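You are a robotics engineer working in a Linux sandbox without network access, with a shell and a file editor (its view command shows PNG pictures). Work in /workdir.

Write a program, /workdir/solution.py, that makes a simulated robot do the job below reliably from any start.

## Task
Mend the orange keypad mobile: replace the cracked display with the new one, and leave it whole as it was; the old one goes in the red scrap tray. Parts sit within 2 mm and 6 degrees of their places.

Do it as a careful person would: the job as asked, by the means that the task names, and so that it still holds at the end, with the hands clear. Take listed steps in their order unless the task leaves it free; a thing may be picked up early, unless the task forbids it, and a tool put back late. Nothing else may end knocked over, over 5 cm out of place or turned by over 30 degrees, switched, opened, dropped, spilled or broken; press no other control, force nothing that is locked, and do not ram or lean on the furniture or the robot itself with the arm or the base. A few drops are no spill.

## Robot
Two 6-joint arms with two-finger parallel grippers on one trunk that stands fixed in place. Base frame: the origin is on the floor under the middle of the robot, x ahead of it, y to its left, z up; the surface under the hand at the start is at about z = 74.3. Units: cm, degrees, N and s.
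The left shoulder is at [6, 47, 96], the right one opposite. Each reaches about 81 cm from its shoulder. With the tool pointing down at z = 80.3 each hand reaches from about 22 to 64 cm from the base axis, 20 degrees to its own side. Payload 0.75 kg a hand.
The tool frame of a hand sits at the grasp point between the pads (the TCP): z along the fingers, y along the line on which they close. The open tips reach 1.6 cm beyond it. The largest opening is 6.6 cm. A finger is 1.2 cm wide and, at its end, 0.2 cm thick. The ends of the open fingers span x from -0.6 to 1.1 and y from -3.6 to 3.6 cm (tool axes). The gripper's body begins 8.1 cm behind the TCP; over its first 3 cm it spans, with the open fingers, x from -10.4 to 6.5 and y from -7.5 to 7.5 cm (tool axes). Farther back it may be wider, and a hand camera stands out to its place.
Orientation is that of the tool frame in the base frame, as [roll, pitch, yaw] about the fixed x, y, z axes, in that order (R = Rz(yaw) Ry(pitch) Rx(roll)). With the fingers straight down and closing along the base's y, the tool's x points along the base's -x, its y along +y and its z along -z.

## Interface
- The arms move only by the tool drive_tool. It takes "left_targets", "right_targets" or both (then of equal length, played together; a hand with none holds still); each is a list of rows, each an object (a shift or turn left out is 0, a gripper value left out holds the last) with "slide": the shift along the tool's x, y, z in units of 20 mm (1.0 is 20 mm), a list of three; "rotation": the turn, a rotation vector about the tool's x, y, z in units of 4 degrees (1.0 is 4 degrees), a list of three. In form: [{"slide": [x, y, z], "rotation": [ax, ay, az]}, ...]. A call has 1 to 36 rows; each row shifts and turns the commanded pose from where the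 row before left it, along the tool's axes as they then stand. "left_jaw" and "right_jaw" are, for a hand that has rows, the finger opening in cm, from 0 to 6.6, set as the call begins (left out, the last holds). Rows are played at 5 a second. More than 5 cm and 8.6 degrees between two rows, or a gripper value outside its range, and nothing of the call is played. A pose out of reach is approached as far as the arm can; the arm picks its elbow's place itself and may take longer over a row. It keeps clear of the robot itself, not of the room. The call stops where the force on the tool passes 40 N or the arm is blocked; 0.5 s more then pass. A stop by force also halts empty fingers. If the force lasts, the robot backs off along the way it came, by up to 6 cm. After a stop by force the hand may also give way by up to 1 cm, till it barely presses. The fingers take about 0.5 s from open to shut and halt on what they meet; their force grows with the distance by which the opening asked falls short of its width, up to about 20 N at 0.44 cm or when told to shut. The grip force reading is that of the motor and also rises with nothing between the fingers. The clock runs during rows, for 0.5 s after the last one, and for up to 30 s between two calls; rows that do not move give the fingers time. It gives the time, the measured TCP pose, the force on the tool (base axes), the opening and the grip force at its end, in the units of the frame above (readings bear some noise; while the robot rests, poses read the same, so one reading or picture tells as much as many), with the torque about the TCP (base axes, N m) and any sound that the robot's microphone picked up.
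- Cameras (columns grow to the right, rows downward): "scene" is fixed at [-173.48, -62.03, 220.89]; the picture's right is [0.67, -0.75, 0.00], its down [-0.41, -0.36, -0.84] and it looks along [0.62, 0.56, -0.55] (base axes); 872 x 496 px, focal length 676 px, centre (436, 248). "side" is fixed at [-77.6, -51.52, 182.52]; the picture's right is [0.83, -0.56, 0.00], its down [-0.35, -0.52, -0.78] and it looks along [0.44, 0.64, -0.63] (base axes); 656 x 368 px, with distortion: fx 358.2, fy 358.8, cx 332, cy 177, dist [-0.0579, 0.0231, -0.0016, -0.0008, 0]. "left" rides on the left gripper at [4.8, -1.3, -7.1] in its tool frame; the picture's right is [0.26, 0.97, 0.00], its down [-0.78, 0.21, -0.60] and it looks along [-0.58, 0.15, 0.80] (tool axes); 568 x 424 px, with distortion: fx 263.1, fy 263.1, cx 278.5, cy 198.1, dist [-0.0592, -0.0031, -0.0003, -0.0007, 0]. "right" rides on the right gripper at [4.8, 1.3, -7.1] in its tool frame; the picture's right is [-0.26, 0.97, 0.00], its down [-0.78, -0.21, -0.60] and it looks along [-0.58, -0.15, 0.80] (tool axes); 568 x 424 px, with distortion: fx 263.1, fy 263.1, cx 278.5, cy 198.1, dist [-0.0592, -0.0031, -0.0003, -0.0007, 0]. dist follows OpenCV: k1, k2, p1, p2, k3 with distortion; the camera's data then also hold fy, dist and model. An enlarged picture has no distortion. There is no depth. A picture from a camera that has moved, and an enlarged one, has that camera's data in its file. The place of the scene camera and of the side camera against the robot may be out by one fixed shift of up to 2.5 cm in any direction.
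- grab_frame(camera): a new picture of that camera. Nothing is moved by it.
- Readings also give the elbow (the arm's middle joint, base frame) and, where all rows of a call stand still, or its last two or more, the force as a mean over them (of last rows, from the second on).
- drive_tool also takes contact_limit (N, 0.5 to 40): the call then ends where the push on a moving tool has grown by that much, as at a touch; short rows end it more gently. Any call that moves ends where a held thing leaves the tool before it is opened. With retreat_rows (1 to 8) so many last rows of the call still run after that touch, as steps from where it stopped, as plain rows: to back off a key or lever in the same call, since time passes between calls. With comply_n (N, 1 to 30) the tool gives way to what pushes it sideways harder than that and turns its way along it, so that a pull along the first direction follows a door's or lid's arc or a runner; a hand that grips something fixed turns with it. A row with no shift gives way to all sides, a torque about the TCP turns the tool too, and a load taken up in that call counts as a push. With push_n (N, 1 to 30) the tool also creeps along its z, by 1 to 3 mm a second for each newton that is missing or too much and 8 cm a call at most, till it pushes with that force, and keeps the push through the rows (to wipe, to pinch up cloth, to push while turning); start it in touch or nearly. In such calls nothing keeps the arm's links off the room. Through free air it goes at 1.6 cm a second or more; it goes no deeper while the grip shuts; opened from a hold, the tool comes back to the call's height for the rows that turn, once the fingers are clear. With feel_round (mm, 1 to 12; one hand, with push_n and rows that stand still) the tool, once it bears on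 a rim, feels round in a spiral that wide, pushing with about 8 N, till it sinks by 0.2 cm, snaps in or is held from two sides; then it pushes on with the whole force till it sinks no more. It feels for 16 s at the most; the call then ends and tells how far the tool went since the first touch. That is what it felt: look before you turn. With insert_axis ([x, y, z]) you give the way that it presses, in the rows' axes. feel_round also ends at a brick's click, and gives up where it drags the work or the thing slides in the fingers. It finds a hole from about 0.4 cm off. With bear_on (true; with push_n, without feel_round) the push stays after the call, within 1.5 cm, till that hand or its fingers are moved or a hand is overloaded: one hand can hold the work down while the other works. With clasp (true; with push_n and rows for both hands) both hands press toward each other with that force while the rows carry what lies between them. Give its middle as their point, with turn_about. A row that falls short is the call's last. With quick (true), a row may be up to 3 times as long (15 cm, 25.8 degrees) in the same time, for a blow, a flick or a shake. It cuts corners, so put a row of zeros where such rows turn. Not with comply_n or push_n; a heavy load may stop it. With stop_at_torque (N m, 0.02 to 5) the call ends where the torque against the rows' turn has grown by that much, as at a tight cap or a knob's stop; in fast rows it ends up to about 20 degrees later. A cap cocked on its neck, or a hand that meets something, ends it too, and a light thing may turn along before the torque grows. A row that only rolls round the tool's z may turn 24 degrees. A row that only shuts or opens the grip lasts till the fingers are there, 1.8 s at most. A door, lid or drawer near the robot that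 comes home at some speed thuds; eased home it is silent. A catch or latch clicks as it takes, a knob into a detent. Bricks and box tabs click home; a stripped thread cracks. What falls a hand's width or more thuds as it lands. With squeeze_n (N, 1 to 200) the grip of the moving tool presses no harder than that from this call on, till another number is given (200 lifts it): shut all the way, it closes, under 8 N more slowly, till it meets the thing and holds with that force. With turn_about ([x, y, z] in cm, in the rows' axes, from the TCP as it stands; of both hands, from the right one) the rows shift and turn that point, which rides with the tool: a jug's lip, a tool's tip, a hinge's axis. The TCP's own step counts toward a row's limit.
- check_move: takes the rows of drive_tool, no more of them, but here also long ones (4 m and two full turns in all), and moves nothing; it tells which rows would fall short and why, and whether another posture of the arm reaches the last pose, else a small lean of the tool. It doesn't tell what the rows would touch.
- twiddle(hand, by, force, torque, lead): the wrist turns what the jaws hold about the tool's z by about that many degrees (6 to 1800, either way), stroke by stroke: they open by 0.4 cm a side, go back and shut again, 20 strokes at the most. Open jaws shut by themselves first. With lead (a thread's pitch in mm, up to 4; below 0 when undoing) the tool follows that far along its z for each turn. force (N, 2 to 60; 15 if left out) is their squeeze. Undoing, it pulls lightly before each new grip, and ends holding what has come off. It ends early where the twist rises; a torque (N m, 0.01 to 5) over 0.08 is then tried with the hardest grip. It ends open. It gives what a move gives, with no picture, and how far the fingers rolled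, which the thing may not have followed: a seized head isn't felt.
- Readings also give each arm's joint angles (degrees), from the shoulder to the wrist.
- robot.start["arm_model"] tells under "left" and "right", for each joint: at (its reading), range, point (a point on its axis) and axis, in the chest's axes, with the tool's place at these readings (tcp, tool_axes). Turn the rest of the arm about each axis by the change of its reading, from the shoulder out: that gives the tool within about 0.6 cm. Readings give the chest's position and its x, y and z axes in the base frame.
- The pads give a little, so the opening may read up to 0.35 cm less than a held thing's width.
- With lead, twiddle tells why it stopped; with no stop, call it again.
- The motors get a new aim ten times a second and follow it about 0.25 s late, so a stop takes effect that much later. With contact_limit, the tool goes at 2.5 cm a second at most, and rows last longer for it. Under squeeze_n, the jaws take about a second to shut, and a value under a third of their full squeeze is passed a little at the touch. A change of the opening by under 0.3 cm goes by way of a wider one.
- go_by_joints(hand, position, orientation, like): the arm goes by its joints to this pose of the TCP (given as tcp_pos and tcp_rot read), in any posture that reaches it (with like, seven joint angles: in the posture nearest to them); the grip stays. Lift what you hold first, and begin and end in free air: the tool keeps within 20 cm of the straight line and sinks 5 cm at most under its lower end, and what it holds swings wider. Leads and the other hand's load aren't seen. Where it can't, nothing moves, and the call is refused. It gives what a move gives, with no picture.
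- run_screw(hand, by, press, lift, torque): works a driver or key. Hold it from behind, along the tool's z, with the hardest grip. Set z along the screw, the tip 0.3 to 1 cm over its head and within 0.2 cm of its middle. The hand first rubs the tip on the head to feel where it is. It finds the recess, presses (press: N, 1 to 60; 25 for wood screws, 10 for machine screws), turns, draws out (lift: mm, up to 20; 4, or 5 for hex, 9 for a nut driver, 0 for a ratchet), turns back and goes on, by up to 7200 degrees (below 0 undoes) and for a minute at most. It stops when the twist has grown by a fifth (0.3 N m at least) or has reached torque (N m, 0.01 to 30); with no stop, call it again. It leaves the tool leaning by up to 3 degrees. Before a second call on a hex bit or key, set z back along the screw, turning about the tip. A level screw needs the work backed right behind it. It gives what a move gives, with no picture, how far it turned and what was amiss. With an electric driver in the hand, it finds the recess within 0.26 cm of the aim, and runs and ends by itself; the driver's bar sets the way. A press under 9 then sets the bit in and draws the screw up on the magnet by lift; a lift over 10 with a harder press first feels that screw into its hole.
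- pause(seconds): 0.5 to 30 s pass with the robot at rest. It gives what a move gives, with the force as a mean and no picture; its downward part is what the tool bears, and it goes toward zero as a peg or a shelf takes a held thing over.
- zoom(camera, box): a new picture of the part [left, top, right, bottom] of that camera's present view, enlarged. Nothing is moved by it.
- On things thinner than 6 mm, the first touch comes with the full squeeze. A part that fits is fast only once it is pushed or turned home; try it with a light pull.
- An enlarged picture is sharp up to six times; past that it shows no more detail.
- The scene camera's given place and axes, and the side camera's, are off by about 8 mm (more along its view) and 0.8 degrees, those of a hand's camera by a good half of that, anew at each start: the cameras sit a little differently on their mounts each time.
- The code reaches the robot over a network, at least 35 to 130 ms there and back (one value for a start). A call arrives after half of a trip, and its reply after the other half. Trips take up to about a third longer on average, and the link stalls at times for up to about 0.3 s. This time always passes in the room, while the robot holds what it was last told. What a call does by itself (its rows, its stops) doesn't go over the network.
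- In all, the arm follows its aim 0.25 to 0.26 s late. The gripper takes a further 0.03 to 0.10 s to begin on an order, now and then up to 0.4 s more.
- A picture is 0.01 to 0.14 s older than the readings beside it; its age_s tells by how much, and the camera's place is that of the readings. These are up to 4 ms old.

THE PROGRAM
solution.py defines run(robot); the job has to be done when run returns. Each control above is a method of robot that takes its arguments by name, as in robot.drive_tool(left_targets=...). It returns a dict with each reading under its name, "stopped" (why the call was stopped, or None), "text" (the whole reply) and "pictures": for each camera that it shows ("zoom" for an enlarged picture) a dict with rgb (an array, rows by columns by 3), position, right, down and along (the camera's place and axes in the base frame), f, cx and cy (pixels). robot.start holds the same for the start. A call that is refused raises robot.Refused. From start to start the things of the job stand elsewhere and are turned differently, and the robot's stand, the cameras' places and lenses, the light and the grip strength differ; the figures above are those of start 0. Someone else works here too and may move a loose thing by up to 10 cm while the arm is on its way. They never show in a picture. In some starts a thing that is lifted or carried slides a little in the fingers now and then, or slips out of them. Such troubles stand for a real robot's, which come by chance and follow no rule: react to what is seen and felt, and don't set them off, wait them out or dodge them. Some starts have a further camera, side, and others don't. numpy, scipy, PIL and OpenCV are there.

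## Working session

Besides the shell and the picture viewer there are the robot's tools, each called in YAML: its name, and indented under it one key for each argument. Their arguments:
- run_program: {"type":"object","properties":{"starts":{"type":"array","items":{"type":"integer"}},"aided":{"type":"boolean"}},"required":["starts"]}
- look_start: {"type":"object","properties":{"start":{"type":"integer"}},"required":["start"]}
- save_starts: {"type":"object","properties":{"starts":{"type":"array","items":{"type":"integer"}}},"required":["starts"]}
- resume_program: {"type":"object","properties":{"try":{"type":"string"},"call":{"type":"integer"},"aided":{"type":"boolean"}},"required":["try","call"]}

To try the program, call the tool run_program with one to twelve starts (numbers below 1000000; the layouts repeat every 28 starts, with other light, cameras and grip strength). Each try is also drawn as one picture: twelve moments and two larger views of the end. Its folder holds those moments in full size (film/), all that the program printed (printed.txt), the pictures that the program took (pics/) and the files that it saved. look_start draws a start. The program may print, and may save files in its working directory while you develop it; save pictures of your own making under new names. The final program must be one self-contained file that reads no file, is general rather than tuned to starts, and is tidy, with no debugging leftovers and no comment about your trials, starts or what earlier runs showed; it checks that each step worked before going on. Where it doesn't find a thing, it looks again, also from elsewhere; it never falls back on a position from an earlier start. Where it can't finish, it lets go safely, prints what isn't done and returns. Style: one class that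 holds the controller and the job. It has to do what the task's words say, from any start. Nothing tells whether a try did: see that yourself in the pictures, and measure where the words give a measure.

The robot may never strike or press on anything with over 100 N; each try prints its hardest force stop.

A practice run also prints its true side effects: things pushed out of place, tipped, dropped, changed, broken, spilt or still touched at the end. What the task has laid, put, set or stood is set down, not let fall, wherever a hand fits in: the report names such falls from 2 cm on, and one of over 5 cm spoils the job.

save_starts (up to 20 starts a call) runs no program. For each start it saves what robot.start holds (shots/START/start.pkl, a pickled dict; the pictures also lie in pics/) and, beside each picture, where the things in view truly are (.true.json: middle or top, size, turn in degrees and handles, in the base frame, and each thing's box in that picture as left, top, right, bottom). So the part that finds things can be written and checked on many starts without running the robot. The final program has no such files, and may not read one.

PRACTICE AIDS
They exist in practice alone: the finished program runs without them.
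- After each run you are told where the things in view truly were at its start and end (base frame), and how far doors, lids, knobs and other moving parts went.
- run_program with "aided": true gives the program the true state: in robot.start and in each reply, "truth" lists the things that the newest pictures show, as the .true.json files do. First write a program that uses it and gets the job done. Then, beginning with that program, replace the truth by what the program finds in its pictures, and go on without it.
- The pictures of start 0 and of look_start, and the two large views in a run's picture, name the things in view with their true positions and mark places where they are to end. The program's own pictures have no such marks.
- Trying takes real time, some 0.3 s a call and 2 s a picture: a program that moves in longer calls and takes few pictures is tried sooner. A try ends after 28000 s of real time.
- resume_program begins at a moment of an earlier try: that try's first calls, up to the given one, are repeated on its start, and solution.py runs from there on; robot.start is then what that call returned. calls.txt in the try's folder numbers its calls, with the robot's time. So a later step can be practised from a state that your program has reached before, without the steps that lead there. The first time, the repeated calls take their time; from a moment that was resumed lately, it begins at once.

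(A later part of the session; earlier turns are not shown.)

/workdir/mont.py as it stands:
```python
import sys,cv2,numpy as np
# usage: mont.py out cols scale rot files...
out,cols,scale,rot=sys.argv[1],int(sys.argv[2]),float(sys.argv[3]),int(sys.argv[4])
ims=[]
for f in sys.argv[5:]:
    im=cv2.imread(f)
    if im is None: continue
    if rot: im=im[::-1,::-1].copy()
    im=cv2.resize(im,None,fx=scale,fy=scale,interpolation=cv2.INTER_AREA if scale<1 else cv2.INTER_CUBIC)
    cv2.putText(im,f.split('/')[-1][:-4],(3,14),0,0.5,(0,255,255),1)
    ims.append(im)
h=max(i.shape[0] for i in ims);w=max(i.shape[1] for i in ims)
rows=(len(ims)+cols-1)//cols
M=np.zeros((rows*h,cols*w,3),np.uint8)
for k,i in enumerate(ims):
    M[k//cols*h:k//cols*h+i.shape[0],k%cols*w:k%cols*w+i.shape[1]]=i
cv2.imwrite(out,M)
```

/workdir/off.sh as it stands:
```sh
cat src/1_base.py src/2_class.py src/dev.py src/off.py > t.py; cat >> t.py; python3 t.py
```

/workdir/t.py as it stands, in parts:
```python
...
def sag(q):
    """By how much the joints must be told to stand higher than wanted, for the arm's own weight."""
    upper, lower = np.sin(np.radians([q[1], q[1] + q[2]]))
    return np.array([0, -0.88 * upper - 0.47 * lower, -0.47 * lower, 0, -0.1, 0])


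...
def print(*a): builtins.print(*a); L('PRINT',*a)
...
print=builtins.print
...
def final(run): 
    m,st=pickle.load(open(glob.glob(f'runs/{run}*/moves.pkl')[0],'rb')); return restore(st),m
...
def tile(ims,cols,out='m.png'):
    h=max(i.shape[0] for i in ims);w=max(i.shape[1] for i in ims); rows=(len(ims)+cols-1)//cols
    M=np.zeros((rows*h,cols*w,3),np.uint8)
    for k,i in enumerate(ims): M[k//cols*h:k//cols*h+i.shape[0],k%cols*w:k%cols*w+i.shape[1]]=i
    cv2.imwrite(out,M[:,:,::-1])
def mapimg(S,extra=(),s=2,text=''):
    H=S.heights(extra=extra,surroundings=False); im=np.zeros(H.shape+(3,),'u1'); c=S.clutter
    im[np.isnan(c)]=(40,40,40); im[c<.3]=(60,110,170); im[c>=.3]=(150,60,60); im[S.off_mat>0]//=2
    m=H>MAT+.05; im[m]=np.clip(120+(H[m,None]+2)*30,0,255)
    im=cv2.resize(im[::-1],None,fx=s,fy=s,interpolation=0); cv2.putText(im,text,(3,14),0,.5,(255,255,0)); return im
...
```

```bash
cd /workdir && sed -n '/== pick cover/,/no way/p' runs/024_start0/log.txt | cut -c1-170 | sed 's/  */ /g'; sh off.sh <<'E'
F,m=final('024'); tile([mapimg(F,s=3)],1)
E
```

```text
== pick cover from seat t=77.3 call 33 cpu 30 left at [0. 0. 0.4] dir 0 lean 15 cost 0.0
 p16 fix l ok 719/732 jump [ 0.03 0.07 0.09 0.07 -0.02 -0.01] tip [0.42 0.04 5.05]
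 ! 92.3 None ['heard: pop']
 p17 see cover ok sh1.00 n481 col0.36 [ 0.35 0.32 3.24 0.85 -0.48 -0.27] d [ 0.04 0.01 0.01 0.19 -0.05 -0.01] TRUE 0.4,0.3 z3.1..4.2 y0 t1
 held w 5.31 grasp off [-0.21 -0.01 -0.46 0.01 0.51 -0.09] clicks 1
 carry to [-1.5 -8.75 -2. 0. 0. 0. ]
 p18 fix l ok 89/105 jump [-0.01 0.01 -0.04 -0.04 0.01 0.03] tip [-1.04 -8.58 0.81]
 p19 see cover ok sh1.00 n481 col0.39 [-1.23 -8.58 -0.04 0.48 -0.51 -0.01] d [ 0. 0. 0.01 -0.04 -0.08 0.03] TRUE -1.2,-8.6 z-0.1..0.9 y0 t1
 let go [-1.4 -8.57 -2.01 0.41 -0.18 0.11] F [-2.0, 2.4, 5.7]
 p20 see cover ok sh1.00 n528 col0.50 [-1.41 -8.57 -2.03 0.02 -0.13 0.11] d [-0.01 -0. -0.03 -0.4 0.05 0.01] TRUE -1.4,-8.6 z-2.0..-1.1 y0 t0
== pick battery from seat t=105.6 call 53 cpu 33 left at [0. 0. 0.69] dir 0 lean 15 cost 0.0
 p21 fix l ok 363/421 jump [-0.01 -0.01 0. -0.18 0.11 0.03] tip [-2.71 -0.15 4. ]
 p22 see battery ok sh0.78 n141 col0.50 [-2.55 0.26 2.88 -0.05 0.76 -0.22] d [ 0.02 0.04 0.06 -0.42 1.08 -0.08] TRUE -2.6,0.3 z2.9..4.0 y0 t0
 held w 3.88 grasp off [-0.25 -0.03 -0.32 -0.49 1.36 -0.11] clicks 1
 carry to [ 9. -8. -2. 0. 0. 0.]
 p23 fix l FAILED 0/0 jump [0. 0. 0. 0. 0. 0.] tip [ 9.49 -7.81 1.12]
 p24 see battery ok sh0.79 n142 col0.58 [ 9.26 -7.82 0.14 0.5 0.06 -0.15] d [-0. 0. 0.02 -0.14 -0.01 -0.05] TRUE 9.3,-7.7 z0.1..1.3 y0 t1
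 let go [ 9.22 -7.9 -1.93 0.42 -0.42 -0.12] F [-5.2, 7.8, 1.7]
 p25 see battery ok sh0.86 n177 col0.47 [ 9.22 -7.93 -2.04 -0.26 0.35 -0.13] d [ 0.01 -0.03 -0.1 -0.69 0.77 -0.01] TRUE 9.2,-7.8 z-2.0..-1.0 y0 t0
== pick speaker from seat t=130.4 call 72 cpu 35 right at [0. 0. 0.67] dir 180 lean 15 cost 0.7
 p26 fix r FAILED 78/493 jump [0. 0. 0. 0. 0. 0.] tip [3.09 0.16 4.51]
 p27 fix r ok 535/617 jump [-0.5 -0.04 -0.13 0.64 -0.59 -0.16] tip [2.59 0.11 4.38]
PRINT Trying again: the fingers missed the speaker.
== pick speaker from seat t=153.1 call 84 cpu 38 right at [0. 0. 0.67] dir 180 lean 15 cost 0.0
 p28 fix r ok 306/492 jump [-0.02 -0.01 0.13 0.41 0.21 -0.03] tip [3.13 0.08 4.09]
 p29 see speaker ok sh0.65 n74 col0.43 [ 2.92 0.34 3.11 0.23 -0.15 -0.02] d [-0.05 -0.01 0.21 -0.42 -0.87 -0.09] TRUE 2.9,0.4 z3.2..4.3 y0 t1
 p29 see speaker ok sh0.82 n93 col0.43 [ 2.9 0.34 3.15 -0.07 1.05 -0.04] d [-0.08 -0.01 0.26 -0.71 0.33 -0.12] TRUE 2.9,0.4 z3.2..4.3 y0 t1
 held w 2.88 grasp off [ 0.04 -0.02 -0.11 -0.99 0.34 -0.13] clicks 1
 carry to [10.5 -0.5 -2. 0. 0. 0. ]
 p30 fix r ok 155/170 jump [ 0.01 0.14 0.05 0.03 0.05 -0.07] tip [10.32 -0.25 1.95]
 p31 see speaker ok sh0.76 n86 col0.49 [10.37 -0.26 1.21 0.28 -0.18 -0.49] d [ 0.01 0. 0.04 0.04 -0.8 -0.14] TRUE 10.4,-0.3 z1.2..2.2 y0 t1
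 let go [10.26 -0.3 -1.96 0.43 0.15 -0.17] F [-3.0, -2.9, 1.6]
 p32 see speaker ok sh0.97 n117 col0.60 [10.28 -0.26 -2.02 0.89 0.07 -0.06] d [ 0.02 0.05 -0.06 0.46 -0.08 0.11] TRUE 10.3,-0.3 z-2.0..-1.0 y0 t0
== pick camera from seat t=174.9 call 102 cpu 40 right at [-0.08 0. 0.67] dir 180 lean 15 cost 0.0
 p33 fix r ok 207/312 jump [-0.04 -0.05 0.01 -0.17 -0.11 -0.06] tip [ 4.76 -0.19 4.11]
 p34 see camera BAD sh0.00 n0 col0.11 [4.84 0.38 2.83 0.66 0.42 0.17] d [ 0. 0. 0. -0. -0. -0.] TRUE 4.8,0.4 z2.9..3.9 y0 t1
 p34 see camera BAD sh0.00 n0 col0.17 [ 5.01 0.38 2.91 0.66 -10.57 -0.01] d [ 0.17 -0. 0.09 -0.02 -11. -0.11] TRUE 4.8,0.4 z2.9..3.9 y0 t1
 held w 1.12 grasp off [ 0.29 -0.06 -0.24 -0.57 -0.25 0.08] clicks 1
 carry to [10.5 4.75 -2. 0. 0. 0. ]
 p35 fix r ok 217/223 jump [-0. 0.05 0.05 0.06 0.03 0.04] tip [9.52 5.41 3.01]
 p36 see camera BAD sh0.00 n0 col0.10 [ 9.87 5.37 2.09 0.99 0.68 -0.29] d [ 0. -0. -0. 0. 0. -0.] TRUE 9.8,5.4 z2.2..3.2 y0 t1
 p36 see camera BAD sh0.00 n0 col0.10 [ 9.87 5.37 2.09 0.99 0.68 -0.29] d [ 0. -0. -0. 0. 0. -0.] TRUE 9.8,5.4 z2.2..3.2 y0 t1
 let go [10.22 4.87 -2.1 0.42 0.18 -0.03] F [-3.5, -1.7, 3.8]
 p37 see camera ok sh0.51 n52 col0.41 [10.17 4.88 -2.22 0.08 1.66 0.08] d [-0.06 0.01 -0.13 -0.34 1.48 0.11] TRUE 10.2,4.9 z-2.0..-1.1 y0 t0
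== pick frame from seat t=198.8 call 121 cpu 43 left at [0. 0. 0.6] dir 0 lean 15 cost 0.7
 p38 fix l ok 460/516 jump [-0.01 0.02 -0.02 0.03 0.04 0.02] tip [-0.15 -0.12 2.98]
 ! 215.6 None ['heard: pop']
 p39 see frame ok sh0.88 n229 col0.47 [ 0.19 0.25 2.06 0.93 -0.59 0.04] d [-0.01 0.03 0.01 0.47 -0.36 0.16] TRUE 0.2,0.2 z2.0..3.6 y0 t1
 held w 5.36 grasp off [ 0.03 -0.01 -0.11 0.45 -0.29 0.16] clicks 0
 carry to [-5.25 8.5 -2. 0. 0. 0. ]
 p40 fix l ok 87/130 jump [-0.03 -0.07 -0.03 0.14 -0.05 -0.19] tip [-4.95 8.53 0.62]
 carry to [ -6. -15.5 -2. 0. 0. 0. ]
 p41 fix l FAILED 0/0 jump [0. 0. 0. 0. 0. 0.] tip [ -5.7 -15.24 0.8 ]
 carry to [ 6. -15.5 -2. 0. 0. 0. ]
 p42 fix l FAILED 0/0 jump [0. 0. 0. 0. 0. 0.] tip [ 5.94 -15.06 0.45]
PRINT Trying again: there is no room on the mat for the middle frame.
PRINT Backing off: there is no room on the mat for the middle frame.
 let go [ 6.16 -14.93 -0.39 0.98 -0.91 -0.21] F [-0.3, 0.0, 1.7]
 p43 fix l ok 77/86 jump [-0.03 0.07 0.03 0.11 0.02 -0.01] tip [ 8.5 -13.2 9.97]
 p44 see frame ok sh0.85 n373 col0.83 [ 6.11 -14.9 -2.03 -0.37 -0.16 -0.2 ] d [-0.14 -0.15 -0.03 -0.37 -0.16 -0.2 ] TRUE 6.2,-14.9 z-2.0..-0.6 y0 t0
 p44 see frame BAD sh0.36 n156 col0.45 [ 6.14 -14.9 -1.99 0.18 0.6 179.78] d [ -0.11 -0.15 0.01 0.18 0.6 179.78] TRUE 6.2,-14.9 z-2.0..-0.6 y0 t0
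 p44 see frame BAD sh0.40 n177 col0.47 [ 6.12 -14.96 -2.1 0.92 5.68 179.64] d [ -0.13 -0.21 -0.1 0.92 5.68 179.64] TRUE 6.2,-14.9 z-2.0..-0.6 y0 t0
PRINT Trying again: there is no way to move the middle frame.
```

View /workdir/m.png

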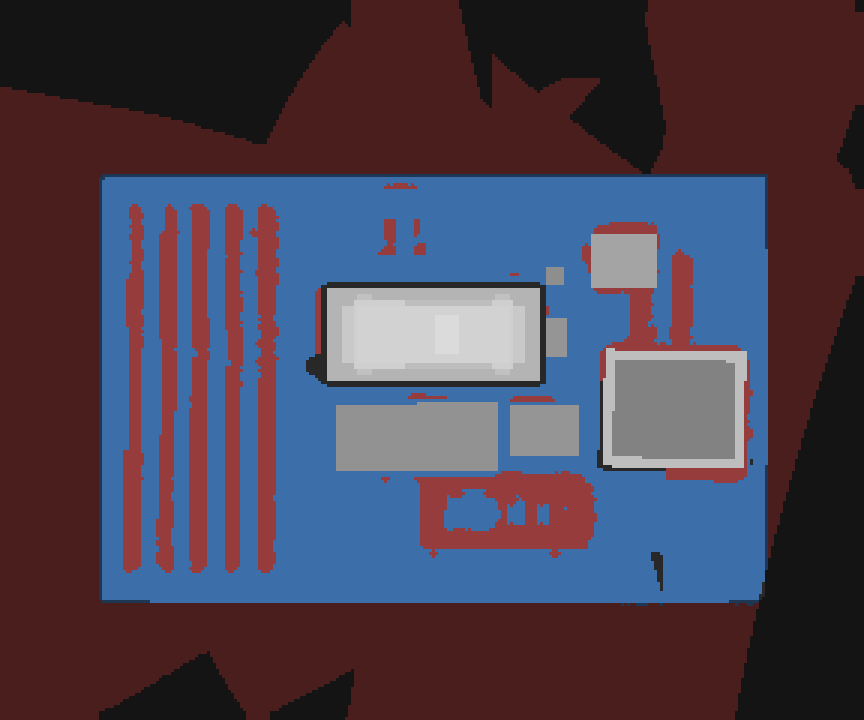

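```bash
cd /workdir && sh off.sh <<'E'
F,m=final('024')
for side,step,touch,q0,qt,q,qc,e in m[:75]:
    if step<1: print(side[0],step,'T' if touch else ' ','dq',(qt-q0)[:5],'miss',(qt-q)[:5],'cmd-q',(qc-q-sag(q))[:5],'err',e[:3])
E
python3 mont.py m.png 3 0.9 0 runs/024_start0/v0{26fix,27fix,28fix,29speaker,34camera,37camera}.jpg
```

```text
l 0.5   dq [ 0.25  2.08  0.38 -0.09 -1.21] miss [ 0.25  0.43  0.26 -0.08 -0.24] cmd-q [ 0.24  1.47  0.57 -0.1  -0.5 ] err [ 0.28 -0.04  0.56]
l 0.5   dq [ 0.25  0.43  0.26 -0.08 -0.24] miss [ 0.17  0.46  0.18 -0.06 -0.05] cmd-q [ 0.21  1.6   0.71 -0.2  -0.37] err [0.25 0.04 0.56]
l 0.5 T dq [ 0.17  1.28  0.44 -0.21 -1.09] miss [ 0.12  0.54  0.31  0.33 -0.07] cmd-q [ 0.16  1.78  0.88  0.06 -0.4 ] err [0.38 0.07 0.74]
l 0.5 T dq [ 0.12  0.54  0.31  0.33 -0.07] miss [ 0.13  0.47  0.03 -0.35  0.09] cmd-q [ 0.18  1.7   0.6   0.09 -0.05] err [0.14 0.11 0.48]
l 0.5 T dq [ 0.13  0.47  0.03 -0.35  0.09] miss [ 0.15  0.51 -0.17  0.22  0.14] cmd-q [ 0.21  1.74 -0.04 -0.1   0.33] err [ 0.23 -0.07  0.44]
l 0.3 T dq [ 0.   -0.98 -0.36  0.19  1.3 ] miss [ 0.05  0.13  0.96 -0.17 -0.34] cmd-q [-0.   -0.63  0.46  0.12 -0.02] err [0.31 0.3  0.64]
l 0.5 T dq [ 0.07  1.45  0.27 -0.37 -0.96] miss [0.06 0.3  0.14 0.59 0.24] cmd-q [ 0.06  1.64  0.73  0.23 -0.06] err [0.35 0.07 0.39]
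l 0.5 T dq [0.06 0.3  0.14 0.59 0.24] miss [ 0.08  0.27  0.06 -0.28 -0.18] cmd-q [0.09 1.6  0.59 0.17 0.14] err [0.05 0.02 0.24]
l 0.3 T dq [ 0.08  1.17  0.07 -0.57 -1.06] miss [0.05 0.53 0.16 0.4  0.07] cmd-q [ 0.03  1.86  0.31  0.04 -0.23] err [0.35 0.12 0.59]
l 0.3 T dq [ 0.05  0.84  0.16  0.31 -0.22] miss [ 0.01  0.41  0.09 -0.36 -0.04] cmd-q [-0.02  1.74  0.41  0.07 -0.24] err [0.09 0.18 0.39]
l 0.5 T dq [ 0.   -2.35 -0.14  0.74  2.41] miss [-0.04  0.41  0.84 -0.15 -0.81] cmd-q [-0.08 -0.35  0.56  0.29 -0.49] err [0.29 0.27 0.73]
l 0.5   dq [ 0.06  1.39  0.24  0.16 -1.57] miss [ 0.08  0.05  0.31 -0.08 -0.16] cmd-q [ 0.07  1.48  0.73  0.24 -0.45] err [0.13 0.05 0.2 ]
l 0.5 T dq [ 0.08  0.92  0.53 -0.27 -1.22] miss [ 0.1   0.16  0.44  0.36 -0.47] cmd-q [ 0.1   1.6   0.98  0.09 -0.8 ] err [ 0.27 -0.05  0.39]
l 0.5 T dq [ 0.1   0.16  0.44  0.36 -0.47] miss [ 0.14  0.06  0.47  0.03 -0.17] cmd-q [ 0.22  1.51  1.    0.47 -0.5 ] err [0.27 0.07 0.31]
l 0.5 T dq [ 0.14  0.06  0.47  0.03 -0.17] miss [ 0.13  0.05  0.45 -0.   -0.1 ] cmd-q [ 0.21  1.27  0.98  0.21 -0.42] err [0.26 0.1  0.29]
l 0.3 T dq [ 0.   -1.04 -0.31  0.23  1.31] miss [ 0.03  0.34  0.8  -0.08 -0.65] cmd-q [-0.01 -0.42  0.31  0.26 -0.33] err [0.24 0.21 0.72]
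l 0.5 T dq [ 0.16  0.91  1.35 -0.79 -1.96] miss [ 0.21 -0.14  0.87 -0.19 -0.35] cmd-q [ 0.24  1.3   1.4  -0.46 -0.68] err [0.34 0.02 0.31]
l 0.5 T dq [ 0.21 -0.14  0.87 -0.19 -0.35] miss [ 0.15  0.68 -0.04  0.05  0.09] cmd-q [ 0.23 -0.08  0.49 -0.21 -0.24] err [ 0.29 -0.01  0.71]
l 0.3 T dq [ 0.15  1.45 -0.02 -0.06 -0.68] miss [ 0.08  0.4  -0.14 -0.11  0.34] cmd-q [ 0.09  1.84 -0.18 -0.11  0.01] err [0.17 0.07 0.37]
l 0.3 T dq [ 0.08  0.66 -0.15 -0.14  0.09] miss [ 0.07  0.39  0.09 -0.11  0.11] cmd-q [ 0.09  1.83 -0.15 -0.25  0.16] err [0.21 0.09 0.47]
l 0.5 T dq [ 0.   -1.95 -0.21  0.29  2.13] miss [-0.02  0.62  0.47 -0.26 -0.05] cmd-q [-0.04 -0.14  0.12  0.01  0.17] err [0.3  0.32 0.92]
r 0.5   dq [-0.72  0.17  3.21  1.16 -2.46] miss [ 0.17  0.07  0.47 -0.29  0.18] cmd-q [-0.06  1.1   1.16 -0.07 -0.17] err [-0.18  0.3   0.38]
r 0.5   dq [ 0.17  0.07  0.47 -0.29  0.18] miss [-0.07  0.07  0.49 -0.02 -0.49] cmd-q [ 0.08  0.63  1.27 -0.37 -0.14] err [-0.13 -0.02  0.32]
r 0.5 T dq [-0.07  0.82  0.8   0.09 -1.53] miss [-0.08  0.05  0.84  0.09 -0.43] cmd-q [-0.16  1.14  1.72  0.08 -0.74] err [-0.25  0.14  0.51]
r 0.5 T dq [-0.08  0.05  0.84  0.09 -0.43] miss [-0.08  0.14  0.93  0.24 -0.3 ] cmd-q [-0.19  0.64  1.81  0.27 -0.61] err [-0.3   0.26  0.65]
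r 0.5 T dq [-0.08  0.14  0.93  0.24 -0.3 ] miss [-0.06  0.06  0.56 -0.21 -0.14] cmd-q [-0.17  1.08  1.44 -0.06 -0.45] err [-0.28  0.07  0.4 ]
r 0.5 T dq [-0.   -0.46 -0.27 -0.07  0.71] miss [ 0.03  0.02  1.13  0.22 -0.24] cmd-q [ 0.   -0.73  0.63  0.01  0.02] err [-0.27  0.39  0.66]
r 0.5   dq [-0.12  1.19  0.58  0.15 -1.03] miss [-0.12  0.02  0.19  0.13 -0.29] cmd-q [-0.21  1.1   1.17  0.12 -0.6 ] err [-0.05 -0.08  0.1 ]
r 0.5 T dq [-0.12  0.77  0.49  0.23 -1.32] miss [-0.14  0.24  0.31 -0.11 -0.14] cmd-q [-0.25  1.33  1.33  0.01 -0.52] err [-0.26 -0.02  0.43]
r 0.5 T dq [-0.14  0.24  0.31 -0.11 -0.14] miss [-0.08  0.24 -0.26  0.1   0.41] cmd-q [-0.24  1.33  0.76 -0.18  0.07] err [-0.08  0.03  0.13]
r 0.3 T dq [ 0.   -0.89 -0.42 -0.12  1.28] miss [-0.01 -0.    1.42  0.   -0.45] cmd-q [-0.03 -0.81  0.92 -0.21 -0.3 ] err [-0.4   0.34  0.79]
r 0.5 T dq [-0.1   2.4   1.03  1.23 -3.07] miss [-0.11  0.04  0.75  0.29 -0.59] cmd-q [-0.17  1.13  1.75  0.33 -0.92] err [-0.22  0.14  0.37]
r 0.5 T dq [-0.11  0.04  0.75  0.29 -0.59] miss [-0.09  0.07  0.54  0.19 -0.49] cmd-q [-0.26  0.68  1.54  0.24 -0.82] err [-0.16  0.09  0.3 ]
r 0.3 T dq [-0.09  0.9   0.53  0.38 -1.29] miss [-0.11  0.45 -0.    0.24 -0.03] cmd-q [-0.17  1.54  1.    0.28 -0.36] err [-0.13  0.07  0.42]
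r 0.3 T dq [-0.11  0.74 -0.01  0.3  -0.29] miss [-0.14  0.24  0.48  0.37 -0.19] cmd-q [-0.23  1.33  0.66  0.42 -0.52] err [-0.24  0.19  0.44]
r 0.5 T dq [ 0.   -2.13 -0.15 -0.49  2.22] miss [ 0.    0.16  1.15  0.16 -0.08] cmd-q [-0.02 -0.54  0.9  -0.19  0.07] err [-0.45  0.56  0.77]
r 0.5   dq [-0.34  1.2   0.69  0.07 -1.51] miss [-0.11  0.13  0.53  0.06 -0.49] cmd-q [-0.29  1.32  1.52 -0.06 -0.78] err [-0.18  0.01  0.4 ]
r 0.5   dq [-0.11  0.13  0.53  0.06 -0.49] miss [-0.11  0.05  0.44  0.06 -0.46] cmd-q [-0.32  1.27  1.53  0.05 -0.86] err [-0.13 -0.03  0.27]
r 0.5 T dq [-0.11  0.85  0.69  0.19 -1.49] miss [-0.13  0.08  0.61  0.25 -0.47] cmd-q [-0.27  1.31  1.79  0.23 -0.96] err [-0.17  0.06  0.38]
r 0.5 T dq [-0.13  0.08  0.61  0.25 -0.47] miss [-0.1   0.05 -0.07  0.19 -0.24] cmd-q [-0.33  1.28  1.12  0.21 -0.73] err [ 0.05 -0.12 -0.01]
r 0.5 T dq [-0.1   0.05 -0.07  0.19 -0.24] miss [-0.1   0.03  0.19  0.04  0.32] cmd-q [-0.33  0.93 -0.16  0.06 -0.17] err [-0.21  0.1   0.16]
r 0.3 T dq [ 0.   -0.96 -0.33 -0.15  1.26] miss [-0.04 -0.06  1.49  0.25 -0.67] cmd-q [-0.08 -0.76  0.99 -0.01 -0.51] err [-0.35  0.37  0.73]
r 0.5 T dq [-0.16  2.17  2.64  0.67 -3.41] miss [-0.2   0.22 -0.11  0.06  0.26] cmd-q [-0.32  1.44  1.07  0.17 -0.23] err [-0.19 -0.04  0.17]
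r 0.3 T dq [-0.2   0.99 -0.11  0.18 -0.49] miss [-0.21  0.1   1.09  0.13  0.08] cmd-q [-0.4   1.33  1.06  0.13 -0.41] err [-0.55  0.41  0.7 ]
r 0.3 T dq [-0.21  0.36  1.08  0.16 -0.16] miss [-0.2   0.06  0.47  0.2  -0.03] cmd-q [-0.4   1.29  1.65  0.19 -0.37] err [-0.27  0.11  0.3 ]
r 0.5 T dq [ 0.   -1.95 -0.19 -0.31  2.08] miss [-0.03 -0.21  1.59  0.18 -0.8 ] cmd-q [-0.09 -0.92  1.24 -0.12 -0.74] err [-0.31  0.38  0.61]
l 0.5   dq [-0.08  1.24 -0.03 -0.04 -1.51] miss [-0.09  0.28  0.16  0.1   0.03] cmd-q [-0.15  1.78  0.06  0.16 -0.35] err [0.1  0.18 0.38]
l 0.5   dq [-0.09  0.28  0.16  0.1   0.03] miss [-0.11  0.06  0.26  0.17 -0.07] cmd-q [-0.23  1.63  0.68  0.6   0.03] err [0.06 0.15 0.21]
l 0.5 T dq [-0.11  0.92  0.44  0.02 -1.09] miss [-0.11  0.33  0.08  0.01  0.16] cmd-q [-0.21  1.91  0.57  0.16 -0.22] err [0.06 0.24 0.39]
l 0.5 T dq [-0.11  0.33  0.08  0.01  0.16] miss [-0.11  0.13 -0.01  0.04 -0.06] cmd-q [-0.25  1.72  0.47  0.21  0.25] err [-0.05  0.08  0.13]
```

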